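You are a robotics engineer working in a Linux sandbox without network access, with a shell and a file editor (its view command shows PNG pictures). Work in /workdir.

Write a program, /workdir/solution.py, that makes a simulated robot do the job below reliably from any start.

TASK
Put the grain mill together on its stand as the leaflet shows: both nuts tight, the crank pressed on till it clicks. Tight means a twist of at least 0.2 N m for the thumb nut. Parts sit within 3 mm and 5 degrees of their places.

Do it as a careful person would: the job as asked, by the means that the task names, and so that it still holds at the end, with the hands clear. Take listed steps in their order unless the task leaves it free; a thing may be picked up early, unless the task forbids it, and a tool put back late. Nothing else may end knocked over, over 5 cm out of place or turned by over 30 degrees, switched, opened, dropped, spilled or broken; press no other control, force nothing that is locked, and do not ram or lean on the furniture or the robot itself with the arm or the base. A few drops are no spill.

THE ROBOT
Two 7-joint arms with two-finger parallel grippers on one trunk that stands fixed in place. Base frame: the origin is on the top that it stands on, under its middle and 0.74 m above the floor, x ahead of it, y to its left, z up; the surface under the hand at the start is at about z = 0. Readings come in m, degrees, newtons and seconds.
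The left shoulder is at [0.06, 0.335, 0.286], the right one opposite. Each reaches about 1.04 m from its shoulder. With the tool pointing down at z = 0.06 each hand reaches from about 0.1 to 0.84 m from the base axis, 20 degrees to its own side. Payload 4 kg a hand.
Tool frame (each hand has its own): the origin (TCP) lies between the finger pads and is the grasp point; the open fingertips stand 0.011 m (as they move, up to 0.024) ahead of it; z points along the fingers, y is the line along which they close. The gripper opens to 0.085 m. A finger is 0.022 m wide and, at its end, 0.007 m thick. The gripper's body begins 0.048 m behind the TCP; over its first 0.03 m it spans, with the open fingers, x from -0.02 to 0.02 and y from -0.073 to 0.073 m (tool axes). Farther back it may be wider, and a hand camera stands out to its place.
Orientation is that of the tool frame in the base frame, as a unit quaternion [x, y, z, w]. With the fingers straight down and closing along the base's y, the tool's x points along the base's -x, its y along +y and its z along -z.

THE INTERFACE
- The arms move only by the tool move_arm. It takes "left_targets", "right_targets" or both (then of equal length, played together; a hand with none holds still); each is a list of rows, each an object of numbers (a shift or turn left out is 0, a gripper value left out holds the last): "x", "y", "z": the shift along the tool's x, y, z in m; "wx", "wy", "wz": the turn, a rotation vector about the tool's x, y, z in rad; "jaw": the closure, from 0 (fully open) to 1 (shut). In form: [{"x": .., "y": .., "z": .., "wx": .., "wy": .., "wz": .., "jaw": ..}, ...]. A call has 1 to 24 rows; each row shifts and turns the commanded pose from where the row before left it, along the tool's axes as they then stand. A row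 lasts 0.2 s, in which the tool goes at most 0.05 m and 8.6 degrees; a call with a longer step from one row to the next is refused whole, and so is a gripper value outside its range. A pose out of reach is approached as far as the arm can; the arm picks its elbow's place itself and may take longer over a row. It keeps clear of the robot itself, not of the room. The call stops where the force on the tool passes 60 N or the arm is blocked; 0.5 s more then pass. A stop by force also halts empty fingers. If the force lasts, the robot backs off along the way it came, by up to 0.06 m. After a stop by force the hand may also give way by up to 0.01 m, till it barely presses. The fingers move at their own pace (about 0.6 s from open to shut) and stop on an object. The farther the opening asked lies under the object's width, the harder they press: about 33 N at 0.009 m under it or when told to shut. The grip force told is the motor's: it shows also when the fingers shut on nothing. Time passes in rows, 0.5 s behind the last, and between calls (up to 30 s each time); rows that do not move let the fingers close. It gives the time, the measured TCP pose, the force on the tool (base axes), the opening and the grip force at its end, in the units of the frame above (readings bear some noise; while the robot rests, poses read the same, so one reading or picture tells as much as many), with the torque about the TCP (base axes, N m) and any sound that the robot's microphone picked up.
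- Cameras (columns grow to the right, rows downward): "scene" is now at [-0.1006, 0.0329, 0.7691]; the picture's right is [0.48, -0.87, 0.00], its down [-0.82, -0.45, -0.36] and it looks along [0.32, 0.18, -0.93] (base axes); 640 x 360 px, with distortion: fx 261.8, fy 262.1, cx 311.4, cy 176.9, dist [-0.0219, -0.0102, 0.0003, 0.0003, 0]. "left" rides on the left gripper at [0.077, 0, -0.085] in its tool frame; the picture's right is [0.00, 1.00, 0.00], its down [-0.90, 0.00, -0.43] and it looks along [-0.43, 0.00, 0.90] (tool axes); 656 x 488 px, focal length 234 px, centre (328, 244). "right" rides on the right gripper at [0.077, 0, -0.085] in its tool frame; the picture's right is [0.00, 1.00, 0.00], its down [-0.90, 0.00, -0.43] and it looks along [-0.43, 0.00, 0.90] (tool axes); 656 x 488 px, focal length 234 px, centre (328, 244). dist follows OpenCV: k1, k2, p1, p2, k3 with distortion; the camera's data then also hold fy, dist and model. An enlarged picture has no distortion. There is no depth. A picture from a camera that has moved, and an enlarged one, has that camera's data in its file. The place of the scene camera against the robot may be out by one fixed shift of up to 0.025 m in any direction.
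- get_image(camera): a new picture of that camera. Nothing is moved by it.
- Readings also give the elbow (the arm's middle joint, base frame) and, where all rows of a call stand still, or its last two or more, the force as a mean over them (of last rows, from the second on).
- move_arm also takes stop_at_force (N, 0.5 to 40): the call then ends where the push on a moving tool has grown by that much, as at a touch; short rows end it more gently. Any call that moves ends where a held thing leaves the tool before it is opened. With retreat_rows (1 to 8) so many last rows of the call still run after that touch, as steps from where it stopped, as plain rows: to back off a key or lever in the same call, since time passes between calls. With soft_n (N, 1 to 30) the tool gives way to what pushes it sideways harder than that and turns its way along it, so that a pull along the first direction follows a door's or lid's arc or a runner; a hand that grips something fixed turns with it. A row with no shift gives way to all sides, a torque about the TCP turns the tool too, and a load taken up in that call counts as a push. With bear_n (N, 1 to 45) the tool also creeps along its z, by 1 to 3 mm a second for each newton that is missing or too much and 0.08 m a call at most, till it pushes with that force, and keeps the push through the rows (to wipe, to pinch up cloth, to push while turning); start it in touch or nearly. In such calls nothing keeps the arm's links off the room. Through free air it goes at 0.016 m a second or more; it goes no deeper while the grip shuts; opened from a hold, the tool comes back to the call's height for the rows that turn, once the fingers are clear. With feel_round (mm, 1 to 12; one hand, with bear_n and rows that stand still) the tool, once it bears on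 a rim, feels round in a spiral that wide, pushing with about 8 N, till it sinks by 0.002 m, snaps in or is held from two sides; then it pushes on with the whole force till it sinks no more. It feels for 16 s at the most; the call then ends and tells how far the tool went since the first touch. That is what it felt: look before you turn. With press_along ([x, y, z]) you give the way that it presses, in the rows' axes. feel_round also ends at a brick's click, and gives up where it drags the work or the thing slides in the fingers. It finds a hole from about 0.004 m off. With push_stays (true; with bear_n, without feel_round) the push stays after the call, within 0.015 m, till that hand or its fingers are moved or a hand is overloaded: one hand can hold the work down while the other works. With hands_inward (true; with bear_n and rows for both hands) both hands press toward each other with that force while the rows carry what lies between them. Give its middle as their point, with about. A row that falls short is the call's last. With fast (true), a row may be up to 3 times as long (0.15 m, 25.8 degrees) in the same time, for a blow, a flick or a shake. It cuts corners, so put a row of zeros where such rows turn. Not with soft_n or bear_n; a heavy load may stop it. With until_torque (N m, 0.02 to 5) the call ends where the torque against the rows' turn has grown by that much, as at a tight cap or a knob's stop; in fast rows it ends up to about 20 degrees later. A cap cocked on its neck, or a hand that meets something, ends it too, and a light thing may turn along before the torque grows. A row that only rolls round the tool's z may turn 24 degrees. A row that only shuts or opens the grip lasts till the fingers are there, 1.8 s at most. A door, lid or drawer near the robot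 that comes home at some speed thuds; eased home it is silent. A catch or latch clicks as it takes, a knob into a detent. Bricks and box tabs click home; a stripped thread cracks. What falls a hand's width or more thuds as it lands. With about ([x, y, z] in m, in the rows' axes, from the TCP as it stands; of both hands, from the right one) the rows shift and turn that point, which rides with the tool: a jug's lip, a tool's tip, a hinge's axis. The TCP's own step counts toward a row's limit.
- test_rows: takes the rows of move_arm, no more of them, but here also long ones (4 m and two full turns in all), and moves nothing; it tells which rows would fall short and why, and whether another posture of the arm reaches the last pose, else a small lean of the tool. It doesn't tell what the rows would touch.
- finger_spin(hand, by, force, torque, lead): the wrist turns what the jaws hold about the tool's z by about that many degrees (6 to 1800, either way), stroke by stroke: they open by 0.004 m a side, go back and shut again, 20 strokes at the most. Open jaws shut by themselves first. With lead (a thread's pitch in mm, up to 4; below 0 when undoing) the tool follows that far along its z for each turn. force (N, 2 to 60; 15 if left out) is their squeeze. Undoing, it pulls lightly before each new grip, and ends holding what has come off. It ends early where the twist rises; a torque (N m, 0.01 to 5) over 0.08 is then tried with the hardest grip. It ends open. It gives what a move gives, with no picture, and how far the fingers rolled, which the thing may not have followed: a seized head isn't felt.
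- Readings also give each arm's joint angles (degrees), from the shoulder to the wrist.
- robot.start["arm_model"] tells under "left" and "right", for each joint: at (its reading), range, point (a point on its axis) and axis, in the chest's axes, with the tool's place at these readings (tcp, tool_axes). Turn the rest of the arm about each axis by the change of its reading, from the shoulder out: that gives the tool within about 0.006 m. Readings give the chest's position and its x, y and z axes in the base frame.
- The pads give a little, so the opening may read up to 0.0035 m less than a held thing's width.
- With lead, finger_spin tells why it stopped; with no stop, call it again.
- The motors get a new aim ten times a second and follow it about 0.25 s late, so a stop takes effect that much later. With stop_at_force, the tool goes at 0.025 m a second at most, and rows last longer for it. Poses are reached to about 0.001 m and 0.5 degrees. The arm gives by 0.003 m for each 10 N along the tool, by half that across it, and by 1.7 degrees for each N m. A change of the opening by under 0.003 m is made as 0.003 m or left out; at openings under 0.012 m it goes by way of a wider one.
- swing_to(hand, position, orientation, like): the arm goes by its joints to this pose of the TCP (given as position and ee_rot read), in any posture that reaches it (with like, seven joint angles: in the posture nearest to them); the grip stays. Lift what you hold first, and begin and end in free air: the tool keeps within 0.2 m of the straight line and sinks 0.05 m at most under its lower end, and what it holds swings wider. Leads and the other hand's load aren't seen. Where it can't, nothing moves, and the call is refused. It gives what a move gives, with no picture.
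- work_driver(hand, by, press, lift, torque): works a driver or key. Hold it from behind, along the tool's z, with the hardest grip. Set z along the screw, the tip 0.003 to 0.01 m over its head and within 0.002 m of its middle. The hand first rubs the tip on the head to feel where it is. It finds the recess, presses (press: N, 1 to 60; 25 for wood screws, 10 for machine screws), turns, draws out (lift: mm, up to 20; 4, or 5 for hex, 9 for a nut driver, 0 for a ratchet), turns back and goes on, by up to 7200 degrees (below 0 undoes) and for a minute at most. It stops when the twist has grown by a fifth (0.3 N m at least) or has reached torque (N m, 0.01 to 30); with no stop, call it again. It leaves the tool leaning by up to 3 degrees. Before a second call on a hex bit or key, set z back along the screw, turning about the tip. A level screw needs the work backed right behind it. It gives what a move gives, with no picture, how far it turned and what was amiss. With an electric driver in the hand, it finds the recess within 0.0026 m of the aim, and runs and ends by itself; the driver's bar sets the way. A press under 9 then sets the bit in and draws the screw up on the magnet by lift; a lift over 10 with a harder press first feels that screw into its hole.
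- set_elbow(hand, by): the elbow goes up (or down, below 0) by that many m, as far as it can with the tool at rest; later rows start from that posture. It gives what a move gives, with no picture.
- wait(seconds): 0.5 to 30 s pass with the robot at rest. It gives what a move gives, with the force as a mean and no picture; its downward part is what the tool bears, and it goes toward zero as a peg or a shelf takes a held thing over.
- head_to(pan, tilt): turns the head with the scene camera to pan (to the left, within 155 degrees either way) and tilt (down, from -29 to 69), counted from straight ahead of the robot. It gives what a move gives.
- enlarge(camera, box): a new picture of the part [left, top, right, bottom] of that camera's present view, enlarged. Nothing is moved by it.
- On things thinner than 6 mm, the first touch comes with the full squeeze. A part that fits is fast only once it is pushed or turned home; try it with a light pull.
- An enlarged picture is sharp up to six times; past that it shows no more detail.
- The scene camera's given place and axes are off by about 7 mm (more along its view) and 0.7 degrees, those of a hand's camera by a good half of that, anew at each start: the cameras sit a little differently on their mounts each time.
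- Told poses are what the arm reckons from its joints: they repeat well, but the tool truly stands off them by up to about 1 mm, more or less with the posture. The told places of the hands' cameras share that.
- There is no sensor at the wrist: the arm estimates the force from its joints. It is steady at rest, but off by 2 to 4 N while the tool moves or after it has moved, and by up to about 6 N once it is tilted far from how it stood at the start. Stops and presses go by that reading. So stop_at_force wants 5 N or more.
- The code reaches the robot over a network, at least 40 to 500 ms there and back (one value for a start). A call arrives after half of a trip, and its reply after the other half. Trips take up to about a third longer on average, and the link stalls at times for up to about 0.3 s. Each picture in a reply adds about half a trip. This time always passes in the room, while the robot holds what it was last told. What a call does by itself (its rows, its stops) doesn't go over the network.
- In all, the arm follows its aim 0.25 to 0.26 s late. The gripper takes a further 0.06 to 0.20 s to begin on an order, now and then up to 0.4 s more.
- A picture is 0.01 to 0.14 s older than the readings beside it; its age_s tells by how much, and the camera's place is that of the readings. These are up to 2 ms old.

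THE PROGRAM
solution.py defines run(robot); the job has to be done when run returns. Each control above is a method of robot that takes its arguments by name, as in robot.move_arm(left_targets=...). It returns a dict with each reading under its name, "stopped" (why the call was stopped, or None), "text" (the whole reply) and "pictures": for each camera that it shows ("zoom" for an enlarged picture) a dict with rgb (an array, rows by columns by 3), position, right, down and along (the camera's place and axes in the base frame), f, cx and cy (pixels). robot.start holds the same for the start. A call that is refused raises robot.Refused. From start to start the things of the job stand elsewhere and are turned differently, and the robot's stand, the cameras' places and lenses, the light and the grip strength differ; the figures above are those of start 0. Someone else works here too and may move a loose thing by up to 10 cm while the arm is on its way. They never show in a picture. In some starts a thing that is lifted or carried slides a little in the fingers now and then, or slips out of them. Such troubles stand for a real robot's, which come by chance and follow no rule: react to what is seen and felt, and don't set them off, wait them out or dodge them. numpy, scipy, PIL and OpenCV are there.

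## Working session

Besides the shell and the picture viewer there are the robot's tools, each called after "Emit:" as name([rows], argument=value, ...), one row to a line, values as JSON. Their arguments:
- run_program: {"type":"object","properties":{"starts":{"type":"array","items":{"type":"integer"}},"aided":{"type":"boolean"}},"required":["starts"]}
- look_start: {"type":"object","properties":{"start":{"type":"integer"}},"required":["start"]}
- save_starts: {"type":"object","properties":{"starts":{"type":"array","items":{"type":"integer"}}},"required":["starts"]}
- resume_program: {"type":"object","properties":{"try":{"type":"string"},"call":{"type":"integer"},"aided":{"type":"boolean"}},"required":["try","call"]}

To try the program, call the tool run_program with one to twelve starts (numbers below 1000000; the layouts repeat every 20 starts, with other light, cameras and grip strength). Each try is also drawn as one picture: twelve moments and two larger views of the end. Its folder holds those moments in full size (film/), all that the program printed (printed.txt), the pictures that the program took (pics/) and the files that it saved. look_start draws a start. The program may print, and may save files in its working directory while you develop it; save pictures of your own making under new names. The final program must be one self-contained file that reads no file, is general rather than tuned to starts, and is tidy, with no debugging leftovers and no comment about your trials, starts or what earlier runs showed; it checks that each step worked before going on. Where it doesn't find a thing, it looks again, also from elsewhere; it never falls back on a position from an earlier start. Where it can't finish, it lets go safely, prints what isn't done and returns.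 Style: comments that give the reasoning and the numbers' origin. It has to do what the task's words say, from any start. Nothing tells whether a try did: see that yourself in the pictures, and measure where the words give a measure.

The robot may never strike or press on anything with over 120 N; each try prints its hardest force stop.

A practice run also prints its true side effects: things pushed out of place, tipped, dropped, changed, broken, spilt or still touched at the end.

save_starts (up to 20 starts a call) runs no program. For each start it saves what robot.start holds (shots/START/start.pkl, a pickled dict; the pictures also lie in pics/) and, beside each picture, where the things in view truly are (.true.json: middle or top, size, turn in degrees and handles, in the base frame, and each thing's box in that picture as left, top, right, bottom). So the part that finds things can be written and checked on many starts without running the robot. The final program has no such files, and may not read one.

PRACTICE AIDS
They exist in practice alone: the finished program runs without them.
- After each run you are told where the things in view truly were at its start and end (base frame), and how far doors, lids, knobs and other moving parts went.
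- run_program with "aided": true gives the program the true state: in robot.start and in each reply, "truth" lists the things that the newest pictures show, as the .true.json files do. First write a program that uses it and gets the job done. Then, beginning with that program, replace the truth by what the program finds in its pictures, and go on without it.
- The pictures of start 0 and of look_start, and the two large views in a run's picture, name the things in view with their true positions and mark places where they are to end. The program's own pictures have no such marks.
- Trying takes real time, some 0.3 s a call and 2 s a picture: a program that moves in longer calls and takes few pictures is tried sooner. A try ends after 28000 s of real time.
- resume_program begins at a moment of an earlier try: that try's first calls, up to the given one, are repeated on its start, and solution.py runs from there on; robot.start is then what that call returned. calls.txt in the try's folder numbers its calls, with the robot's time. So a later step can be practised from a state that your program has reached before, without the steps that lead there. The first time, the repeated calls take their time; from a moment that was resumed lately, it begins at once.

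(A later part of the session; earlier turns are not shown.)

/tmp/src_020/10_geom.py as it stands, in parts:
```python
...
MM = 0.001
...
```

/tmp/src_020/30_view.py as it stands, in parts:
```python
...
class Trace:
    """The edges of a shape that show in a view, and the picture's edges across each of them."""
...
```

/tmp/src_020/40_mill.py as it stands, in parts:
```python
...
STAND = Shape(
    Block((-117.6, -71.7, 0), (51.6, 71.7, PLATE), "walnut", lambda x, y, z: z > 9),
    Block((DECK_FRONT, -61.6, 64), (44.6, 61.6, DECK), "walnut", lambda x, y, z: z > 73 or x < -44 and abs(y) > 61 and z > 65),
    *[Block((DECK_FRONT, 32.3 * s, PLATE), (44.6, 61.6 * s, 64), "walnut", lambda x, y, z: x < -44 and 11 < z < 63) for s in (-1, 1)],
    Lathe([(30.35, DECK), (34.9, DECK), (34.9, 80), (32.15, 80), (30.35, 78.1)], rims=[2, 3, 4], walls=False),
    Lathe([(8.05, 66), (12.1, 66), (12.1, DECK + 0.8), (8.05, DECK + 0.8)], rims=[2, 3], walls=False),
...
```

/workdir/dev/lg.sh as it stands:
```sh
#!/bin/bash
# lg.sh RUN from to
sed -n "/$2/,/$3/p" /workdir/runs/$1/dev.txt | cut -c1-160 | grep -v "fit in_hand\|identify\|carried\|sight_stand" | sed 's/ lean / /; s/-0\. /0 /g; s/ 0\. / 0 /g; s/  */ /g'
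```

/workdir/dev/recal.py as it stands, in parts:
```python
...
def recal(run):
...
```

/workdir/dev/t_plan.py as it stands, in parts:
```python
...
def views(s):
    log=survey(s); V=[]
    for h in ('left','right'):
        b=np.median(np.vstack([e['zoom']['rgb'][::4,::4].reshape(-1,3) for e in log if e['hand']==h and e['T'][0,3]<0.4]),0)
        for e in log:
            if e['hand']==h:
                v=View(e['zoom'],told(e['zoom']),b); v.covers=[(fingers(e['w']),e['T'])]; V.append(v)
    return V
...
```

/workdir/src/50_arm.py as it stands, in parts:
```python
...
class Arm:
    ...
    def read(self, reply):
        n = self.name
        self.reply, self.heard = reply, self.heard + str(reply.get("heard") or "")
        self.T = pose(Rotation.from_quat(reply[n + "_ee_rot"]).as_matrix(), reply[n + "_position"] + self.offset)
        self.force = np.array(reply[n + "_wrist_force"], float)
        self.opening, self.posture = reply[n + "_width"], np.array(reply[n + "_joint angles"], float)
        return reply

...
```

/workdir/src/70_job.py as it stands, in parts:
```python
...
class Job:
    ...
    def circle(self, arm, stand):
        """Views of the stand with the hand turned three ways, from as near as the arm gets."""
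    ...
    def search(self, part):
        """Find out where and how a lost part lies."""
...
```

Emit:
run_program(starts=[40,41,42,43,44,45,46,47], aided=true)

```text
start 40: the program ran to its end; ended at 2445 s after 836 calls; force stops 0; side effects: none; picture: runs/023_start40/film.png
truly, at the start (base frame, m): flour bin middle [0.141, 0.197, 0.023], turned -94.0 degrees; bush middle [0.184, -0.13, 0.009], turned -147.0 degrees; spindle middle [0.428, -0.196, 0.081], turned -81.0 degrees; spacer middle [0.243, 0.024, 0.005], turned 146.0 degrees; cone burr middle [0.466, 0.107, 0.013], turned 19.0 degrees; burr housing middle [0.306, 0.397, 0.019], turned 127.0 degrees; ring burr middle [0.168, -0.016, 0.012], turned 163.0 degrees; hopper middle [0.433, 0.307, 0.023], turned -106.0 degrees; bridge middle [0.296, 0.163, 0.005], turned -6.0 degrees; bush middle [0.107, -0.155, 0.009], turned -170.0 degrees; setting ring middle [0.315, -0.223, 0.005], turned 7.0 degrees; thumb nut middle [0.477, 0.028, 0.007], turned -168.0 degrees; thumb nut middle [0.244, -0.126, 0.007], turned 91.0 degrees; crank middle [0.429, -0.084, 0.012], turned -120.0 degrees; spindle holder middle [0.428, -0.196, 0.015], turned -81.0 degrees; grain mill leaflet middle [0.613, 0.031, 0.133], turned -89.0 degrees
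truly, at the end (base frame, m): flour bin middle [0.37, 0.049, 0.033], turned -90.0 degrees; bush middle [0.38, 0.05, 0.075], turned -115.0 degrees; spindle middle [0.381, 0.049, 0.135], turned -50.0 degrees; spacer middle [0.38, 0.05, 0.094], turned -178.0 degrees; cone burr middle [0.381, 0.049, 0.111], turned 110.0 degrees; burr housing middle [0.379, 0.05, 0.093], turned 40.0 degrees; ring burr middle [0.282, 0.074, 0.022], turned 151.0 degrees; hopper middle [0.433, 0.307, 0.023], turned -106.0 degrees; bridge middle [0.296, 0.163, 0.005], turned -6.0 degrees; bush middle [0.107, -0.155, 0.009], turned -170.0 degrees; setting ring middle [0.315, -0.223, 0.005], turned 7.0 degrees; thumb nut middle [0.477, 0.028, 0.007], turned -168.0 degrees; thumb nut middle [0.244, -0.126, 0.007], turned 91.0 degrees; crank middle [0.429, -0.084, 0.012], turned -120.0 degrees; long bolt middle [0.265, 0.495, 0.083], turned -90.0 degrees; long bolt middle [0.31, 0.495, 0.083], turned -90.0 degrees
Trying anew: the flour bin isn't where it was seen.
Trying anew: the flour bin slipped out.
Trying anew: the spacer slipped out.
Trying anew: the burr housing slipped out.
Trying anew: the ring burr slipped out.
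Trying anew: the ring burr slipped out.
Trying anew: the ring burr slipped out.
Trying anew: the ring burr slipped out.
Trying anew: the right arm doesn't get there.
Giving up: the ring burr slipped out.
Not done: ring burr, hopper, bridge, left thumb nut, right thumb nut, upper bush, setting ring, crank.

start 41: the program ran to its end; ended at 1205 s after 370 calls; force stops 0; side effects: none; picture: runs/023_start41/film.png
truly, at the start (base frame, m): flour bin middle [0.222, 0.188, 0.023], turned 174.0 degrees; bush middle [0.311, -0.138, 0.009], turned -89.0 degrees; spindle middle [0.438, -0.241, 0.081], turned -104.0 degrees; spacer middle [0.21, -0.022, 0.005], turned -13.0 degrees; cone burr middle [0.187, 0.091, 0.013], turned 179.0 degrees; burr housing middle [0.189, 0.319, 0.019], turned 107.0 degrees; ring burr middle [0.22, -0.199, 0.012], turned -78.0 degrees; hopper middle [0.399, 0.2, 0.023], turned 76.0 degrees; bridge middle [0.392, 0.349, 0.005], turned -125.0 degrees; bush middle [0.392, -0.154, 0.009], turned 18.0 degrees; setting ring middle [0.116, 0.066, 0.005], turned 96.0 degrees; thumb nut middle [0.385, -0.078, 0.007], turned 128.0 degrees; thumb nut middle [0.444, -0.086, 0.007], turned 160.0 degrees; crank middle [0.227, -0.099, 0.012], turned 135.0 degrees; spindle holder middle [0.438, -0.241, 0.015], turned -104.0 degrees; sieve frame middle [0.33, -0.385, 0.02], turned -90.0 degrees
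truly, at the end (base frame, m): 
Trying anew: the flour bin slipped out.
Trying anew: the spindle slipped out.
Trying anew: the left thumb nut slipped out.
Trying anew: no hand has room to take the spindle.
Trying anew: no hand has room to take the spindle.
Trying anew: no hand has room to take the spindle.
Trying anew: no hand has room to take the spindle.
Giving up: no hand has room to take the spindle.
Not done: spindle, spacer, cone burr, burr housing, ring burr, hopper, bridge, left thumb nut, right thumb nut, upper bush, setting ring, crank.

start 42: the program ran to its end; ended at 1377 s after 441 calls; force stops 0; side effects: none; picture: runs/023_start42/film.png
truly, at the start (base frame, m): flour bin middle [0.176, 0.142, 0.023], turned 177.0 degrees; bush middle [0.159, 0.046, 0.009], turned -176.0 degrees; spindle middle [0.343, -0.112, 0.081], turned -81.0 degrees; spacer middle [0.277, -0.051, 0.005], turned -144.0 degrees; cone burr middle [0.34, 0.02, 0.013], turned -100.0 degrees; burr housing middle [0.22, 0.298, 0.019], turned 25.0 degrees; ring burr middle [0.221, -0.17, 0.012], turned 15.0 degrees; hopper middle [0.255, 0.482, 0.023], turned 81.0 degrees; bridge middle [0.508, 0.442, 0.005], turned -120.0 degrees; bush middle [0.484, -0.177, 0.009], turned 121.0 degrees; setting ring middle [0.342, -0.041, 0.005], turned 170.0 degrees; thumb nut middle [0.402, 0.28, 0.007], turned -36.0 degrees; thumb nut middle [0.223, 0.043, 0.007], turned -44.0 degrees; crank middle [0.427, -0.001, 0.012], turned -62.0 degrees; grain mill leaflet middle [0.611, 0.108, 0.133], turned -94.0 degrees; spindle holder middle [0.343, -0.112, 0.015], turned -81.0 degrees
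truly, at the end (base frame, m): 
Trying anew: the flour bin slipped out.
Trying anew: the lower bush slipped out.
Trying anew: the spindle slipped out.
Trying anew: no hand has room to take the spindle.
Trying anew: no hand has room to take the spindle.
Trying anew: no hand has room to take the spindle.
Trying anew: the right thumb nut slipped out.
Trying anew: no hand has room to take the spindle.
Giving up: no hand has room to take the spindle.
Not done: spindle, spacer, cone burr, burr housing, ring burr, hopper, bridge, left thumb nut, right thumb nut, upper bush, setting ring, crank.

start 43: the program ran to its end; ended at 2087 s after 727 calls; force stops 0; side effects: none; picture: runs/023_start43/film.png
truly, at the start (base frame, m): flour bin middle [0.165, 0.212, 0.023], turned -99.0 degrees; bush middle [0.332, 0.16, 0.009], turned -37.0 degrees; spindle middle [0.426, -0.158, 0.081], turned -94.0 degrees; spacer middle [0.22, 0.035, 0.005], turned 121.0 degrees; cone burr middle [0.138, -0.053, 0.013], turned 36.0 degrees; burr housing middle [0.196, 0.307, 0.019], turned 111.0 degrees; ring burr middle [0.397, -0.283, 0.012], turned 179.0 degrees; hopper middle [0.351, 0.366, 0.023], turned 74.0 degrees; bridge middle [0.48, 0.215, 0.005], turned -90.0 degrees; bush middle [0.328, -0.304, 0.009], turned -177.0 degrees; setting ring middle [0.134, 0.045, 0.005], turned 27.0 degrees; thumb nut middle [0.356, 0.208, 0.007], turned 8.0 degrees; thumb nut middle [0.288, 0.222, 0.007], turned 49.0 degrees; crank middle [0.235, -0.139, 0.012], turned 12.0 degrees; spindle holder middle [0.426, -0.158, 0.015], turned -94.0 degrees; grain mill leaflet middle [0.614, 0.093, 0.133], turned -89.0 degrees
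truly, at the end (base frame, m): flour bin middle [0.37, 0.051, 0.033], turned -90.0 degrees; bush middle [0.351, 0.162, 0.011], turned -154.0 degrees; spindle middle [0.38, 0.05, 0.135], turned -58.0 degrees; spacer middle [0.38, 0.05, 0.094], turned 140.0 degrees; cone burr middle [0.38, 0.05, 0.111], turned -144.0 degrees; burr housing middle [0.38, 0.05, 0.093], turned -7.0 degrees; ring burr middle [0.381, 0.049, 0.112], turned -72.0 degrees; hopper middle [0.382, 0.049, 0.135], turned 70.0 degrees; bridge middle [0.381, 0.05, 0.163], turned -90.0 degrees; bush middle [0.38, 0.051, 0.075], turned -81.0 degrees; setting ring middle [0.134, 0.045, 0.005], turned 27.0 degrees; thumb nut middle [0.38, 0.102, 0.175], turned 2.0 degrees; thumb nut middle [0.38, -0.002, 0.175], turned -65.0 degrees; crank middle [0.235, -0.139, 0.012], turned 12.0 degrees; long bolt middle [0.265, 0.495, 0.083], turned -90.0 degrees; long bolt middle [0.31, 0.495, 0.083], turned -90.0 degrees
Trying anew: the burr housing slipped out.
Trying anew: the ring burr slipped out.
Trying anew: the upper bush isn't where it was seen.
Trying anew: no hand has room to take the upper bush.
Trying anew: no hand has room to take the upper bush.
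Trying anew: no hand has room to take the upper bush.
Trying anew: no hand has room to take the upper bush.
Giving up: no hand has room to take the upper bush.
Not done: upper bush, setting ring, crank.

start 44: the program ran to its end; ended at 1669 s after 499 calls; force stops 0; side effects: none; picture: runs/023_start44/film.png
truly, at the start (base frame, m): flour bin middle [0.236, 0.209, 0.023], turned 7.0 degrees; bush middle [0.271, -0.301, 0.009], turned 134.0 degrees; spindle middle [0.408, -0.201, 0.081], turned -105.0 degrees; spacer middle [0.49, -0.203, 0.005], turned -7.0 degrees; cone burr middle [0.361, -0.096, 0.013], turned 124.0 degrees; burr housing middle [0.222, 0.05, 0.019], turned -94.0 degrees; ring burr middle [0.246, -0.119, 0.012], turned -65.0 degrees; hopper middle [0.356, 0.26, 0.023], turned -1.0 degrees; bridge middle [0.455, 0.21, 0.005], turned 89.0 degrees; bush middle [0.129, -0.227, 0.009], turned -59.0 degrees; setting ring middle [0.171, -0.077, 0.005], turned -152.0 degrees; thumb nut middle [0.074, 0.221, 0.007], turned -98.0 degrees; thumb nut middle [0.355, 0.16, 0.007], turned 163.0 degrees; crank middle [0.476, -0.002, 0.012], turned 99.0 degrees; grain mill leaflet middle [0.634, 0.05, 0.133], turned -90.0 degrees; spindle holder middle [0.408, -0.201, 0.015], turned -105.0 degrees
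truly, at the end (base frame, m): flour bin middle [0.37, 0.05, 0.033], turned -90.0 degrees; bush middle [0.38, 0.05, 0.075], turned -177.0 degrees; spindle middle [0.31, 0.006, 0.015], turned 15.0 degrees; spacer middle [0.49, -0.203, 0.005], turned -7.0 degrees; cone burr middle [0.258, 0.195, 0.013], turned 120.0 degrees; burr housing middle [0.142, 0.141, 0.019], turned -90.0 degrees; ring burr middle [0.24, 0.316, 0.012], turned -129.0 degrees; hopper middle [0.356, 0.26, 0.023], turned -1.0 degrees; bridge middle [0.273, -0.138, 0.005], turned 90.0 degrees; bush middle [0.129, -0.227, 0.009], turned -59.0 degrees; setting ring middle [0.171, -0.077, 0.005], turned -152.0 degrees; thumb nut middle [0.074, 0.221, 0.007], turned -98.0 degrees; thumb nut middle [0.355, 0.16, 0.007], turned 163.0 degrees; crank middle [0.239, -0.285, 0.012], turned 75.0 degrees; long bolt middle [0.265, 0.495, 0.083], turned -90.0 degrees; long bolt middle [0.31, 0.495, 0.083], turned -90.0 degrees
Trying anew: the flour bin slipped out.
Trying anew: the spindle slipped out.
Trying anew: the ring burr slipped out.
Trying anew: no hand has room to take the spindle.
Trying anew: no hand has room to take the spindle.
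Trying anew: no hand has room to take the spindle.
Trying anew: no hand has room to take the spindle.
Giving up: no hand has room to take the spindle.
Not done: spindle, spacer, cone burr, burr housing, ring burr, hopper, bridge, left thumb nut, right thumb nut, upper bush, setting ring, crank.

start 45: the program ran to its end; ended at 597 s after 226 calls; force stops 0; side effects: none; picture: runs/023_start45/film.png
truly, at the start (base frame, m): flour bin middle [0.09, 0.193, 0.023], turned 78.0 degrees; bush middle [0.458, 0.117, 0.009], turned -76.0 degrees; spindle middle [0.338, -0.248, 0.081], turned -58.0 degrees; spacer middle [0.205, 0.119, 0.005], turned -137.0 degrees; cone burr middle [0.271, -0.122, 0.013], turned -167.0 degrees; burr housing middle [0.31, 0.352, 0.019], turned 91.0 degrees; ring burr middle [0.2, 0.027, 0.012], turned -41.0 degrees; hopper middle [0.323, 0.203, 0.023], turned 11.0 degrees; bridge middle [0.4, 0.366, 0.005], turned -121.0 degrees; bush middle [0.246, -0.29, 0.009], turned -112.0 degrees; setting ring middle [0.143, -0.088, 0.005], turned 77.0 degrees; thumb nut middle [0.233, 0.307, 0.007], turned -56.0 degrees; thumb nut middle [0.452, -0.34, 0.007], turned 159.0 degrees; crank middle [0.443, -0.069, 0.012], turned 90.0 degrees; spindle holder middle [0.338, -0.248, 0.015], turned -58.0 degrees; sieve frame middle [0.33, -0.385, 0.02], turned -90.0 degrees
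truly, at the end (base frame, m): flour bin middle [0.37, 0.05, 0.033], turned -90.0 degrees; bush middle [0.38, 0.05, 0.075], turned -102.0 degrees; spindle middle [0.338, -0.248, 0.081], turned -58.0 degrees; spacer middle [0.205, 0.119, 0.005], turned -137.0 degrees; cone burr middle [0.271, -0.122, 0.013], turned -167.0 degrees; burr housing middle [0.31, 0.352, 0.019], turned 91.0 degrees; ring burr middle [0.2, 0.027, 0.012], turned -41.0 degrees; hopper middle [0.323, 0.203, 0.023], turned 11.0 degrees; bridge middle [0.4, 0.366, 0.005], turned -121.0 degrees; bush middle [0.246, -0.29, 0.009], turned -112.0 degrees; setting ring middle [0.143, -0.088, 0.005], turned 77.0 degrees; thumb nut middle [0.233, 0.307, 0.007], turned -56.0 degrees; thumb nut middle [0.452, -0.34, 0.007], turned 159.0 degrees; crank middle [0.443, -0.069, 0.012], turned 90.0 degrees; long bolt middle [0.265, 0.495, 0.083], turned -90.0 degrees; long bolt middle [0.31, 0.495, 0.083], turned -90.0 degrees
Trying anew: the lower bush stands -3 mm over its seat.
Trying anew: the lower bush stands -3 mm over its seat.
Trying anew: the lower bush stands -3 mm over its seat.
Trying anew: the lower bush stands -3 mm over its seat.
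Giving up: the lower bush stands -3 mm over its seat.
Not done: lower bush, spindle, spacer, cone burr, burr housing, ring burr, hopper, bridge, left thumb nut, right thumb nut, upper bush, setting ring, crank.

start 46: the program ran to its end; ended at 2461 s after 1048 calls; force stops 0; side effects: none; picture: runs/023_start46/film.png
truly, at the start (base frame, m): flour bin middle [0.144, 0.007, 0.023], turned 46.0 degrees; bush middle [0.38, -0.163, 0.009], turned 17.0 degrees; spindle middle [0.408, -0.236, 0.081], turned -86.0 degrees; spacer middle [0.579, -0.22, 0.005], turned 125.0 degrees; cone burr middle [0.458, -0.003, 0.013], turned 151.0 degrees; burr housing middle [0.121, 0.182, 0.019], turned 176.0 degrees; ring burr middle [0.458, -0.1, 0.012], turned -52.0 degrees; hopper middle [0.254, 0.336, 0.023], turned 63.0 degrees; bridge middle [0.431, 0.273, 0.005], turned -61.0 degrees; bush middle [0.183, -0.287, 0.009], turned 57.0 degrees; setting ring middle [0.289, -0.086, 0.005], turned 70.0 degrees; thumb nut middle [0.328, 0.204, 0.007], turned 43.0 degrees; thumb nut middle [0.485, -0.245, 0.007], turned -36.0 degrees; crank middle [0.388, -0.307, 0.012], turned 178.0 degrees; grain mill leaflet middle [0.634, 0.05, 0.133], turned -90.0 degrees; spindle holder middle [0.408, -0.236, 0.015], turned -86.0 degrees
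truly, at the end (base frame, m): flour bin middle [0.37, 0.05, 0.033], turned -90.0 degrees; bush middle [0.38, 0.05, 0.075], turned 120.0 degrees; spindle middle [0.381, 0.049, 0.135], turned -13.0 degrees; spacer middle [0.381, 0.05, 0.094], turned 124.0 degrees; cone burr middle [0.381, 0.049, 0.111], turned 21.0 degrees; burr housing middle [0.38, 0.05, 0.093], turned 46.0 degrees; ring burr middle [0.38, 0.05, 0.112], turned -51.0 degrees; hopper middle [0.381, 0.051, 0.135], turned 178.0 degrees; bridge middle [0.381, 0.05, 0.163], turned -90.0 degrees; setting ring middle [0.381, 0.049, 0.183], turned 92.0 degrees; thumb nut middle [0.38, 0.102, 0.175], turned 66.0 degrees; thumb nut middle [0.38, -0.002, 0.175], turned -91.0 degrees; crank middle [0.381, 0.012, 0.207], turned -90.0 degrees; long bolt middle [0.265, 0.495, 0.083], turned -90.0 degrees; long bolt middle [0.31, 0.495, 0.083], turned -90.0 degrees; docker handle middle [0.422, 0.495, 0.078], turned -90.0 degrees
Trying anew: the lower bush slipped out.
Trying anew: the spindle slipped out.
Trying anew: the hopper slipped out.
Trying anew: the left thumb nut slipped out.
Trying anew: the right thumb nut slipped out.
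Trying anew: the left arm doesn't get there.
Trying anew: the upper bush slipped out.
The mill is together.

start 47: the program ran to its end; ended at 3056 s after 1124 calls; force stops 0; side effects: none; picture: runs/023_start47/film.png
truly, at the start (base frame, m): flour bin middle [0.213, 0.205, 0.023], turned 28.0 degrees; bush middle [0.18, 0.115, 0.009], turned -132.0 degrees; spindle middle [0.385, -0.001, 0.081], turned -96.0 degrees; spacer middle [0.225, 0.057, 0.005], turned -97.0 degrees; cone burr middle [0.308, 0.026, 0.013], turned 65.0 degrees; burr housing middle [0.389, 0.35, 0.019], turned -112.0 degrees; ring burr middle [0.445, -0.165, 0.012], turned -167.0 degrees; hopper middle [0.195, 0.355, 0.023], turned -125.0 degrees; bridge middle [0.453, 0.259, 0.005], turned 18.0 degrees; bush middle [0.466, -0.083, 0.009], turned -77.0 degrees; setting ring middle [0.365, -0.08, 0.005], turned -53.0 degrees; thumb nut middle [0.133, 0.45, 0.007], turned -18.0 degrees; thumb nut middle [0.116, 0.043, 0.007], turned 62.0 degrees; crank middle [0.241, -0.191, 0.012], turned -3.0 degrees; spindle holder middle [0.385, -0.001, 0.015], turned -96.0 degrees; sieve frame middle [0.33, -0.285, 0.02], turned -90.0 degrees
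truly, at the end (base frame, m): flour bin middle [0.37, 0.151, 0.033], turned -90.0 degrees; bush middle [0.38, 0.151, 0.075], turned -148.0 degrees; spindle middle [0.38, 0.15, 0.135], turned -79.0 degrees; spacer middle [0.381, 0.15, 0.094], turned -67.0 degrees; cone burr middle [0.38, 0.151, 0.111], turned 96.0 degrees; burr housing middle [0.38, 0.15, 0.093], turned -31.0 degrees; ring burr middle [0.38, 0.15, 0.112], turned -99.0 degrees; hopper middle [0.381, 0.149, 0.135], turned -67.0 degrees; bridge middle [0.379, 0.15, 0.163], turned -90.0 degrees; bush middle [0.38, 0.15, 0.169], turned -46.0 degrees; setting ring middle [0.38, 0.15, 0.183], turned -151.0 degrees; thumb nut middle [0.38, 0.202, 0.175], turned -109.0 degrees; thumb nut middle [0.38, 0.098, 0.175], turned -40.0 degrees; crank middle [0.381, 0.114, 0.207], turned -89.0 degrees; long bolt middle [0.265, 0.595, 0.083], turned -90.0 degrees; long bolt middle [0.31, 0.595, 0.083], turned -90.0 degrees
Trying anew: the burr housing slipped out.
Trying anew: the ring burr slipped out.
Trying anew: the hopper slipped out.
Trying anew: the bridge slipped out.
Trying anew: the left thumb nut slipped out.
Trying anew: the setting ring slipped out.
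Trying anew: the crank slipped out.
The mill is together.
```

```bash
cd /workdir; dev/lg.sh 023_start45 '== lower bush' 'search' ; grep -c . runs/023_start45/dev.txt; grep "tamped\|approach" runs/023_start45/dev.txt; grep "^.*stand " runs/023_start45/dev.txt | head -1; dev/lg.sh 023_start43 '== upper bush' 'XXX' | head -24
```

```text
[108 368] == lower bush MB 313
[108 368] route left tilt -0 pick 0.6 place 2.1 
[115 386] judge [-1.2 -1.1 0 ] [0. 0 0.] 0.80 v008 err [ 0.1 -0.5 -0.4] 0.0/0
[118 390] judge [ 1.1 -1.4 0 ] [0. 0 0.] 0.41 v009 err [ 1.2 -1.9 -0.4] 0.0/0
[125 398] fit note_grasp [-0.5 -2.1 0 ] [ 0 0 -0.] 0.42 v010 err [ 1.3 -1.7 -0.4] 0.1/1
[126 400] taken, opening 23.1
[131 408] gauge True base 0.63 err [-0.6 -2.1 0 ] 0.2/1
[136 414] stop: row 7 (left hand): TOUCH by as much | F [ 1.2 -0.4 0.8] z 107.1 {}
[136 414] lowered to [0. 0 8.]
[137 416] pressed (12,) {} [ 0.3 -0.2 8. ] F [-1.6 1.5 13.1]
[138 419] pressed (25,) {} [-0.1 -1.3 6.2] F [-4.7 2.2 25.3]
[139 421] pressed (35,) {} [-0.7 -1.5 -4.4] F [-6.5 2.2 34.2]
[144 427] fit inspect [-0.1 -1.7 2.7] [ 0.2 -0.8 0 ] 0.78 v014 err [ 1.1 -1.9 2.3] 0.9/2
[148 433] approach left [380.3 50.7 108.5]
[151 440] pressed (15,) {} [380.6 50.3 105.5] F [-0.9 1.8 15.3]
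[152 441] tamped lower bush -3.0
[152 441] search lower bush [381.4 49.8 74.6]
76
[102  353]  approach right [243.7  50.9  54.2]
[148  433]  approach left [380.3  50.7 108.5]
[152  441]  tamped lower bush -3.0
[166  471]  approach left [380.3  50.7 108.5]
[170  479]  tamped lower bush -2.7
[184  506]  approach left [380.3  50.7 108.5]
[188  514]  tamped lower bush -2.9
[202  540]  approach left [380.3  50.7 108.5]
[206  549]  tamped lower bush -3.0
[220  575]  approach left [380.3  50.7 108.5]
[224  583]  tamped lower bush -2.8
[ 64  249] stand [380.3  50.7   0. ] -0.11 [(array([ 80.5,  -2.8, -91.4]), array([ 0.5,  0.4, -2.7])), (array([ 77.5,  -0.3, -78.1]), array([-0.6, -0.4, -1.2]))]
[620 1645] == upper bush MB 338
[620 1645] route right tilt -0 pick 0.7 place 1.3 
[626 1655] judge [14.3 0.8 0 ] [0. 0 0.] 0.09 v108 err [-4.8 -0.2 -2.4] 0.0/90
[626 1655] MISHAP in take/spot the upper bush isn't where it was seen
[626 1655] search upper bush [331.9 160.9 8.6]
[643 1705] examined upper bush [351.6 163.1 0 ] 189 0.38 (array([351.6, 162.4, -1.2]), ' err [ 0.6 0.4 -0.1] 89.9/90') views to 127
[643 1705] found upper bush [351.6 162.4 0 ] err [0.6 0.4 1.1] 90.0/90
[643 1705] no route
[643 1705] search upper bush [351.6 162.4 12.1]
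[658 1762] examined upper bush [351.5 162.3 0 ] 189 0.38 (array([351.3, 162.2, -1.7]), ' err [ 0.3 0.2 -0.6] 90.2/90') views to 132
[658 1762] found upper bush [351.3 162.2 0 ] err [0.3 0.2 1.1] 90.0/90
[658 1762] no route
[658 1762] search upper bush [351.3 162.2 12.1]
[673 1817] examined upper bush [524.6 170.3 0 ] 189 0.17 (array([513.1, 186. , 0.3]), ' err [162.1 24. 3. ] 102.8/90') views to 137
[682 1835] examined upper bush [521.8 207.1 0 ] 189 0.27 (array([515.7, 199. , 0 ]), ' err [164.7 37. 1. ] 76.5/90') views to 140
[682 1835] found upper bush [515.7 199. 0 ] err [164.7 37. 1. ] 76.5/90
[682 1835] no route
[682 1835] search upper bush [515.7 199. 12. ]
[699 1919] examined upper bush [424.3 -1.3 10. ] 189 0.25 (array([423.3, 11.5, 10.3]), ' err [ 43.3 -39.5 -52.6] 87.9/0') views to 145
[699 1919] found upper bush [423.3 11.5 10. ] err [ 43.3 -39.5 -52.9] 90.0/0
[699 1919] no route
[699 1919] search upper bush [423.3 11.5 22.1]
[715 1999] examined upper bush [526.2 67.8 0 ] 189 0.21 (array([525.4, 83.4, 3. ]), ' err [145.4 32.4 -60.1] 77.2/0') views to 150
[725 2041] examined upper bush [531.6 -76. 0 ] 189 0.36 (array([528.6, -78. , 2.1]), ' err [ 148.6 -129. -59. ] 105.2/0') views to 153
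```

```bash
cd /workdir && python3 - <<'EOF'
import re,glob
import numpy as np
for f in sorted(glob.glob('/workdir/runs/02[023]_start*/dev.txt')):
    t=open(f).read()
    m=re.search(r'\] stand .*',t)[0]
    a=[np.array([float(x) for x in s.split(',')]) for s in re.findall(r'array\(\[(.*?)\]\)',m)]
    tam=re.findall(r'approach (\w)\w+ [^\n]*\n(?:[^\n]*(?:stop|pressed)[^\n]*\n)*[^\n]*tamped (\w+) (?:bush )?([-\d.]+)',t)
    print(f.split('/')[-2][:3],f.split('/')[-2][9:].ljust(2),'L',a[0]-(77,0,-85),a[1],'R',a[2]-(77,0,-85),a[3],' '.join(f'{h}{p[0]}{z}' for h,p,z in tam[:3]))
EOF
```

```text
020 0  L [-2.6 -5.3  7.2] [ 0.  -0.4 -0.2] R [ 0.7  0.1 -1.6] [-0.   0.4  0.3] ll0.5
020 1  L [ 2.  -1.2  0.7] [-0.  -0.2  0.5] R [-0.4 -0.4 -1.4] [0.  0.2 0.2] lu-0.2
020 16 L [-4.3  1.6 -1.4] [-0.   0.   0.5] R [ 1.7  1.5 -2.7] [ 0.  -0.  -0.3] 
020 17 L [-3.3  0.6  4.9] [-0.3 -0.   0.1] R [ 0.8 -2.6  7.2] [ 0.3  0.  -0.1] 
020 18 L [ 0.4 -3.4 -3.7] [-0.  -0.4  0.2] R [-1.6 -2.4  8.5] [ 0.   0.4 -0.2] 
020 19 L [ 1.1 -1.4  4.5] [-0.   0.1  0.6] R [ 1.8  3.5 -2.1] [ 0.  -0.1  0.4] ru-0.1
020 3  L [-6.7 -0.1 11.2] [ 0.8  0.2 -0.1] R [-1.9 -0.8 -0.2] [-0.8 -0.2  0.6] lu-0.3
020 39 L [1.  1.6 0.4] [ 0.6 -0.2 -0.3] R [-3.7 -1.1  3.6] [-0.6  0.2  0.2] rl-0.2
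020 4  L [-0.9  0.  -5. ] [-0.1 -0.5  0.7] R [0.6 0.5 2.6] [0.1 0.5 0.4] ll0.2
020 7  L [-1.8  4.4 -0.8] [-0.3 -0.6  0.8] R [ 3.4 -3.2  1.5] [0.3 0.6 0.6] 
022 22 L [-0.9 -2.7 -3.7] [-0.2 -0.1  0.1] R [-0.5  1.   0.7] [ 0.2  0.1 -0.1] ru-0.4
022 24 L [-0.2 -2.3  2.9] [0.1 0.1 0.5] R [-1.1 -1.   2.6] [-0.1 -0.1  0.1] ll-0.1 lu-0.2 lc1.0
022 25 L [-1.5 -3.9  1.5] [-0.   0.4  0.3] R [-0.8 -2.2 -2.7] [-0.  -0.4  0.2] ll-0.3 lu-0.1 lc0.7
022 26 L [-1.2  0.3  5.6] [-0.6 -0.3  0.2] R [-6.1 -0.1  5.3] [0.5 0.3 1. ] ll0.2 lu0.0 lc0.9
022 27 L [-0.2  1.3 -3. ] [-0.1  0.2  0.2] R [ 5.6 -4.5 -5.7] [ 0.1 -0.2 -0.2] rl-0.5 ru-0.5
022 28 L [-1.9 -4.   3.3] [0.1 0.3 0. ] R [-1.6  1.8  4.2] [-0.2 -0.3  0.1] rl-0.5 lu-0.6 rc0.3
022 29 L [ 1.3  3.1 -1.5] [-0.1 -0.4  0.6] R [-1.6  3.   5.6] [0.1 0.4 0.6] rl0.1 lu-0.1 rc0.8
022 30 L [-1.3 -0.1  1. ] [0.1 0.  0.5] R [ 0.5 -0.2 -4.8] [-0.1 -0.   0.2] rl0.2 ru-0.3 rc0.7
022 31 L [-0.3 -2.4  0.4] [-0.4 -0.1  0.4] R [1.1 4.1 0.7] [0.4 0.1 0.2] ll0.0 lu0.0 lc0.9
022 32 L [ 1.8 -0.9 -4.4] [ 0.4 -0.2  0.1] R [-3.6 -1.3 -3.3] [-0.4  0.3  0.3] rl-0.1 lu-0.2 rc0.4
023 40 L [ 2.  -0.8 -1.6] [0.1 0.1 0.7] R [-1.3 -3.   3.3] [-0.1 -0.1 -0.1] ll-0.3
023 41 L [ 6.3  0.7 -6.5] [ 0.4 -0.1 -0.6] R [-1.8 -2.4  2.1] [-0.4  0.1  0.5] ll-0.9
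023 42 L [-3.2 -5.7  1.1] [-0.3 -0.1  0.9] R [-0.1 -1.5 -6.4] [0.3 0.1 0.3] rl-0.2
023 43 L [-5.8  1.8  1.9] [-0.5  0.1  0.5] R [ 4.2  4.9 -2.9] [ 0.5 -0.1  0.1] rl0.5
023 44 L [ 1.7 -0.4  2.4] [0.  0.1 0. ] R [-0.3 -0.4  3.6] [-0.  -0.1  0.3] ll-0.2
023 45 L [ 3.5 -2.8 -6.4] [ 0.5  0.4 -2.7] R [ 0.5 -0.3  6.9] [-0.6 -0.4 -1.2] ll-3.0 ll-2.7 ll-2.9
023 46 L [-1.7  0.5  1.9] [-0.2  0.1 -0.1] R [-1.6 -0.7  0. ] [ 0.2 -0.1  0.2] ll-0.1 lu-0.1 lc0.8
023 47 L [ 0.9 -3.9 -2.6] [-0.2 -0.   0.6] R [-4.1  3.3  0.3] [0.2 0.1 0.3] rl0.1 ru-0.1
```

```bash
cd /workdir && cat dev/recal.py dev/dd.py; cat src/30_view.py | sed -n 1,235p
```

```text
exec(open('/workdir/dev/dd.py').read())
class R: pass
def recal(run):
    st=state(run); r=R(); r.start=st['start']; L=pickle.load(open(f'/workdir/runs/{run}/views.pkl','rb')); Z=zooms(f'/workdir/runs/{run}')
    arms={n:Arm(r,n) for n in ('left','right')}; S={a:[] for a in arms.values()}; old={n:st['arms'][n=='right'] for n in arms}
    n0=sum(e['stack']==['survey'] for e in L)
    for i,e in enumerate(L[:n0]):
        a=arms[e['arm']]; v=View(loadpic(Z[i]),e['tool']@a.camera,old[e['arm']][2]); v.covers=[(fingers(e['opening']),e['tool'])]; S[a].append(v)
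    stand=calibrate(S,st['stand'])
    def view(i):
        e=L[i]; a=arms[e['arm']]; tool=shift(*a.offset-(old[e['arm']][1] if i>=n0 else 0))@e['tool']
        v=View(loadpic(Z[i]),tool@a.camera,old[e['arm']][2]); v.covers=[(fingers(e['opening']),tool)]; v.tool=tool; v.e=e; return v
    return arms,stand,view,L
if __name__=='__main__':
  for run in runs(*map(int,sys.argv[1:])):
    arms,stand,view,L=recal(run); old=state(run)['arms']
    print(run,(stand[:3,3]/MM).round(1),round(heading(stand[:,0]),2),[((a.offset/MM).round(1),((a.camera-o[0])[:3,3]/MM).round(1)) for a,o in zip(arms.values(),old)])
    pickle.dump(([(a.camera,a.offset) for a in arms.values()],stand),open(f'/tmp/cal_{run}.pkl','wb'))
exec(open('/workdir/dev/dumps.py').read().split("if __name__")[0])
import zlib
def state(run,k=0): return pickle.loads(zlib.decompress(open(sorted(glob.glob(f'/workdir/runs/{run}/state*.bin'),key=lambda f:int(f.split('state')[-1][:-4]))[k],'rb').read()))
def dumps(runs,tags,names=None):
    for run in runs:
        V=pickle.load(open(f'/workdir/runs/{run}/views.pkl','rb')); st=state(run); last=None
        for f in sorted(glob.glob(f'/workdir/runs/{run}/v[0-9]*.pkl')):
            d=pickle.load(open(f,'rb'))
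            if d['tag'] not in tags or names and d['shape'] not in names or d['call']==last: continue
            last=d['call']; d=load(f,None); d['arm']=V[d['call']]['arm']; d['stack']=V[d['call']]['stack']; d['offset']=st['arms'][d['arm']=='right'][1]
            d['key']=run.split('start')[1]+d['arm'][0].upper(); d['id']=d['key']+f[-7:-4]; d['run']=run
            yield d
def runs(*n): return sorted(os.path.basename(r) for k in n for r in glob.glob(f'/workdir/runs/{k:03d}_start*'))
# ----------------------------------------------------------------------------------------------
# Pictures, and fitting a shape's edges to them
# ----------------------------------------------------------------------------------------------

TONE_STEP = np.float32(1e-4)      # images are kept as whole numbers to save memory


class View:
    """A picture without distortion, with its camera's pose T (x right, y down, z along the view) and
    the colour that the bench has in it."""

    def __init__(self, picture, T, bench=None):
        self.T, self.bench = T, bench
        self.rgb = np.ascontiguousarray(picture["rgb"])
        self.f = float(picture["f"])
        self.centre = np.array([picture["cx"], picture["cy"]], float) - 0.5     # OpenCV counts from a pixel's middle
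        self.size = np.array(self.rgb.shape[1::-1])
        self.covers = []        # (shape, pose) of what stands in the way: the hand's own fingers
        self.paints = {}
        # On a log scale an edge is as strong in the shade as in the light; the offset keeps the
        # grain of the darkest parts from growing with it.
        self.tone = np.uint16(cv2.GaussianBlur(np.log(self.rgb.astype(np.float32) + 25), (0, 0), 0.8) / TONE_STEP)

    @property
    def eye(self):
        return self.T[:3, 3]

    def pixels(self, in_camera):
        return self.centre + self.f * in_camera[..., :2] / np.maximum(in_camera[..., 2:], 1e-3)

    def project(self, points):
        return self.pixels(apply(inv(self.T), points))

    def rays(self, pixels):
        xy = (np.asarray(pixels, float) - self.centre) / self.f
        return unit(np.concatenate([xy, np.ones(xy.shape[:-1] + (1,))], axis=-1) @ self.T[:3, :3].T)

    def on_level(self, pixels, z):
        way = self.rays(pixels)
        return self.eye + way * (z - self.eye[2]) / way[..., 2:]

    def scale(self, point):
        """Pixels per m at a point."""
        return self.f / max(apply(inv(self.T), point)[2], 0.02)

    def holds(self, pixels, margin=0):
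        return np.all((pixels >= margin) & (pixels <= self.size - 1 - margin), axis=-1)

    @staticmethod
    def sample(pixels, image):
        xy = np.asarray(pixels, np.float32)
        out = cv2.remap(image, xy.reshape(-1, xy.shape[-2], 2), None, cv2.INTER_LINEAR, borderMode=cv2.BORDER_REPLICATE)
        return out.reshape(xy.shape[:-1] + (-1,)).astype(np.float32)

    def paint(self, name):
        """How well each pixel fits a paint, from 0 to 1. The bench's colour serves as the white balance."""
        if name not in self.paints:
            r, g, b = cv2.split(cv2.GaussianBlur(self.rgb.astype(np.float32), (0, 0), 1.0) * np.float32(BENCH_RGB / self.bench))
            total = r + g + b + 10
            hues = np.log(total / np.float32(BENCH_RGB.sum() + 10)), (r - b) / total, (2 * g - r - b) / total
            self.paints[name] = np.uint8(255 * np.prod([np.clip(np.minimum(h - low, high - h) / blur + 0.5, 0, 1)
                                                        for h, (low, high), blur in zip(hues, PAINTS[name], (0.25, 0.04, 0.02))], axis=0))
        return self.paints[name] / np.float32(255)

    def steepness(self):
        """A weight for each pixel: 1 where it looks straight down, a half at 25 degrees off that."""
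        coarse = np.stack(np.meshgrid(*[(np.arange(16) + 0.5) * n / 16 for n in self.size]), axis=-1)
        return cv2.resize(np.float32(np.maximum(-self.rays(coarse)[..., 2], 0) ** 7), self.rgb.shape[1::-1])

    def from_above(self, image, z, grid, outside=0.0):
        """An image of this view, redrawn on the grid as if all of it lay at the height z."""
        K = np.array([[self.f, 0, self.centre[0]], [0, self.f, self.centre[1]], [0, 0, 1]])
        H = K @ inv(self.T)[:3] @ np.array([[0, grid.step, grid.low[0]], [grid.step, 0, grid.low[1]], [0, 0, z], [0, 0, 1]])
        out = cv2.warpPerspective(image, H, grid.shape[::-1], flags=cv2.INTER_LINEAR | cv2.WARP_INVERSE_MAP, borderValue=outside)
        behind = H[2, 0] * np.arange(grid.shape[1]) + (H[2, 1] * np.arange(grid.shape[0]) + H[2, 2])[:, None] < 0.02
        out[behind] = outside
        return out


class Grid:
    """Cells on the bench: rows along x, columns along y."""

    def __init__(self, low, high, step):
        self.low, self.step = np.array(low, float), step
        self.shape = tuple(int(n) for n in np.round((np.array(high) - low) / step) + 1)
        self.places = self.low + step * np.stack(np.indices(self.shape), axis=-1)

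    def cells(self, points):
        at = np.clip(np.round((points[..., :2] - self.low) / self.step).astype(int), 0, np.array(self.shape) - 1)
        return at[..., 0], at[..., 1]


BENCH = Grid((-0.15, -1.0), (0.85, 1.0), 2 * MM)
BENCH_RGB = np.array([140.0, 118.0, 85.0])
# For each paint the range of: log brightness against the bench, (R - B) / sum and (2G - R - B) / sum.
PAINTS = {
    "bench": ((-1.0, 0.7), (0.11, 0.215), (0.012, 0.07)),
    "white": ((-0.25, 2.0), (-0.05, 0.09), (-0.03, 0.04)),
    "tin": ((-0.85, 1.0), (-0.06, 0.10), (-0.03, 0.04)),
    "iron": ((-4.0, -0.45), (-0.08, 0.16), (-0.02, 0.045)),
    "red": ((-1.4, 0.4), (0.18, 0.60), (-0.60, -0.12)),
    "green": ((-1.8, 0.3), (-0.20, 0.18), (0.12, 0.90)),
    "brass": ((-1.1, 0.8), (0.23, 0.60), (0.045, 0.22)),
    "teak": ((-1.5, 0.3), (0.18, 0.36), (-0.045, 0.025)),
    "walnut": ((-2.2, -0.35), (0.02, 0.26), (-0.12, -0.012)),
}


class Trace:
    """The edges of a shape that show in a view, and the picture's edges across each of them."""

    def __init__(self, view, shape, T, reach, others=(), spacing=7.0):
        self.view = view
        step = spacing / view.scale(apply(T, shape.middle))
        local, ways = shape.edges(apply(inv(T), view.eye), step)
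        points = apply(T, local)
        at = view.project(points)
        own = in_sight(points, view.eye, [(shape, T)])
        keep = own & view.holds(at, 3) & (apply(inv(view.T), points)[:, 2] > 0.02)
        keep[keep] = in_sight(points[keep], view.eye, list(others) + view.covers)
        self.keep, self.share = keep, keep.sum() / max(own.sum(), 1)
        self.local, self.at = local[keep], at[keep]
        along = unit(view.project(apply(T, self.local + 0.1 * MM * ways[keep])) - self.at)
        self.normal = np.column_stack([-along[:, 1], along[:, 0]])
        self.offsets = np.arange(-np.ceil(reach) - 1, np.ceil(reach) + 1.1)
        self.strength = np.zeros((len(self.at), len(self.offsets)))
        if len(self.at):
            # Three lines side by side average the grain away.
            across = self.at[:, None] + self.offsets[None, :, None] * self.normal[:, None]
            half = 0.5 * self.normal[:, None]
            slope = sum(side * view.sample(across + k * along[:, None] + side * half, view.tone)
                        for k in (-1.5, 0, 1.5) for side in (-1, 1)) * TONE_STEP / 3
            self.strength = np.sqrt((slope ** 2).mean(axis=2))

    def match(self):
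        """For each sample the nearest clear edge: its offset in pixels and a weight from 0 to 1."""
        s = self.strength
        if not len(s):
            return np.zeros(0), np.zeros(0)
        left, mid, right = s[:, :-2], s[:, 1:-1], s[:, 2:]
        offsets = self.offsets[1:-1]
        merit = np.where((mid >= left) & (mid > right), clarity(mid), 0) * np.exp(-(offsets / offsets[-1]) ** 2)
        rows, best = np.arange(len(s)), merit.argmax(axis=1)
        a, b, c = left[rows, best], mid[rows, best], right[rows, best]
        fine = np.clip(0.5 * (a - c) / np.minimum(a - 2 * b + c, -1e-9), -0.5, 0.5)
        return offsets[best] + fine, np.where(merit[rows, best] > 0, clarity(b), 0)


def clarity(strength):
    """0 for wood grain and noise (under about 0.015 a pixel on the log scale), 1 for a clear edge."""
    return strength ** 2 / (strength ** 2 + 0.035 ** 2)


def fit(views, shape, T, freedom, reach, others=(), frame=None):
    """Move a shape so that its edges lie on those of the views.

    freedom: how far it may be off along and about the axes of `frame` (three shifts in m, three turns
    in degrees; 0 holds it). reach: how far the edges may lie off at first, in m.
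    Gives the pose and the share of its edges that were found."""
    frame = T @ shift(*shape.middle) if frame is None else frame
    sigma = np.r_[freedom[:3], np.radians(freedom[3:])]
    free = np.flatnonzero(sigma)
    x, rest = np.zeros(len(free)), inv(frame) @ T

    def posed(x):
        v = np.zeros(6)
        v[free] = x * sigma[free]
        return frame @ twist(v) @ rest

    widest = max(2.0, reach * max(v.scale(apply(T, shape.middle)) for v in views))
    for pixels in np.geomspace(widest, 2.0, 2 + int(np.log2(widest / 2) * 1.5)):
        traces = [Trace(v, shape, posed(x), pixels, others) for v in views]
        found = [t.match() for t in traces]
        offset, weight = np.concatenate([f[0] for f in found]), np.concatenate([f[1] for f in found])
        if len(offset) < 8:
            return posed(x), 0.0

        def miss(x):
            P = posed(x)
            return np.concatenate([np.sum((t.view.project(apply(P, t.local)) - t.at) * t.normal, 1) for t in traces]) - offset

        x, r = descend(miss, x, weight, max(pixels / 3, 0.7))
    return posed(x), float(np.mean(weight * np.exp(-(r / 1.3) ** 2)))


def descend(miss, x, weight, spread):
    """Least squares that lets go of misses beyond `spread` pixels; x has a prior of 0 with a sigma of 1.
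    Neighbouring samples err together, so each counts as if it were good to 1.2 pixels only."""
    r = miss(x)
    J = np.column_stack([(miss(x + 1e-3 * e) - r) / 1e-3 for e in np.eye(len(x))] + [np.zeros((len(r), 0))])
    for _ in range(6):
        w = weight / (1 + (r / spread) ** 2) ** 2 / 1.2 ** 2
        step = np.linalg.solve(J.T @ (J * w[:, None]) + np.eye(len(x)), -J.T @ (w * r) - x)
        x, r = x + step, r + J @ step
    return x, r


def edge_maps(tone):
    """How clear an edge each pixel has, across each of eight directions."""
    gx, gy = cv2.Sobel(tone, cv2.CV_32F, 1, 0) / 8, cv2.Sobel(tone, cv2.CV_32F, 0, 1) / 8
    xx, xy, yy = (gx * gx).mean(2), (gx * gy).mean(2), (gy * gy).mean(2)
    maps = []
    for a in np.arange(8) * np.pi / 8:
        c, s = np.float32(np.cos(a)), np.float32(np.sin(a))
        across = np.maximum(c * c * xx + 2 * c * s * xy + s * s * yy, 0)
        maps.append(clarity(np.sqrt(across)) * (across / (xx + yy + 1e-9)) ** 3)
    return maps


def slide(view, shape, T, reach, others=(), along=None, grain=0.4 * MM):
    """Search a reach (m) round a pose for the shift at which most edges agree. The shape keeps to the
    plane whose normal is `along` (level, if left out). It works on pixels of the size `grain`, or on
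    coarser ones where the reach would be over 50 of them. Gives the pose and its agreement."""
    middle = apply(T, shape.middle)
    shrink = min(1.0, 1 / (max(grain, reach / 50) * view.scale(middle)))
    r = max(1, int(reach * view.scale(middle) * shrink))
    trace = Trace(view, shape, T, 0, others, spacing=4 / shrink)
    if len(trace.at) < 8:
        return T, 0.0
    low = np.maximum(trace.at.min(0) - (r + 2) / shrink, 0).astype(int)
    high = (trace.at.max(0) + (r + 3) / shrink).astype(int)
    small = cv2.resize(view.tone[low[1]:high[1], low[0]:high[0]] * TONE_STEP, None, fx=shrink, fy=shrink, interpolation=cv2.INTER_AREA)
    maps = np.pad(edge_maps(small), ((0, 0), (r + 1, r + 1), (r + 1, r + 1)), constant_values=0.05)
    ways = np.round(np.arctan2(trace.normal[:, 1], trace.normal[:, 0]) * 8 / np.pi).astype(int) % 8
    total = np.zeros((2 * r + 1, 2 * r + 1), np.float32)
    for (u, v), k in zip(np.round((trace.at - low + 0.5) * shrink + 0.5).astype(int), ways):
        total += maps[k, v:v + 2 * r + 1, u:u + 2 * r + 1]
    total = cv2.GaussianBlur(total, (0, 0), 0.7) / len(ways)
    v, u = np.unravel_index(total.argmax(), total.shape)
    seen = apply(T, trace.local.mean(0))
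    way = view.rays(view.project(seen) + np.array([u - r, v - r]) / shrink)
    normal = UP if along is None else along
    return shift(*(view.eye + way * ((seen - view.eye) @ normal) / (way @ normal) - seen)) @ T, float(total[v, u])
```

```bash
cd /workdir && export OMP_NUM_THREADS=1 && cat > /tmp/t2.py <<'EOF'
exec(open('/workdir/dev/recal.py').read().split("if __name__")[0])
_f=fit
def fit(views,shape,T,*a,**k):
    r=_f(views,shape,T,*a,**k)
    print('stand' if shape is STAND else 'TIPS ', (views[0].eye/MM).round(0), ((r[0][:3,3]-(T[:3,3] if shape is not STAND else 0))/MM).round(1), round(r[1],2))
    if shape is not STAND: TIPS.append((views[0],shape,r[0]))
    return r
TIPS=[]
arms,stand,view,L=recal(sys.argv[1])
print([(a.offset/MM,a.camera[:3,3]/MM) for a in arms.values()])
ims=[]
for v,sh,T in TIPS:
    im=v.rgb.copy(); t=Trace(v,sh,T,0,spacing=5)
    for p in t.at: cv2.circle(im,tuple(np.round(p).astype(int)),1,(255,0,0),-1)
    ims.append(im)
cv2.imwrite('/tmp/tips.png',np.hstack(ims)[...,::-1])
EOF
python3 /tmp/t2.py 023_start45
```

```text
TIPS  [183. 591. 444.] [ 0.1 -0.5 -1.7] 0.49
stand [403. 111. 443.] [377.6  57.2  -2.9] 0.85
stand [281.  59. 374.] [377.1  56.6  -4.1] 0.8
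stand [396. -10. 373.] [375.1  45.   -3.9] 0.85
stand [398. 124. 373.] [386.7  49.1  -3.7] 0.8
TIPS  [ 184. -590.  445.] [-0.4  0.   0.8] 0.81
stand [ 403. -110.  445.] [383.5  51.5   8.9] 0.76
stand [282.  56. 375.] [381.8  51.9   8.2] 0.81
stand [397.  -9. 375.] [380.1  52.4   8.4] 0.83
stand [396. 124. 375.] [380.9  50.2   8.5] 0.81
[(array([ 0.5471,  0.3783, -2.7167]), array([ 80.5162,  -2.8122, -91.3584])), (array([-0.5471, -0.3783, -1.156 ]), array([ 77.4986,  -0.3385, -78.1138]))]
```

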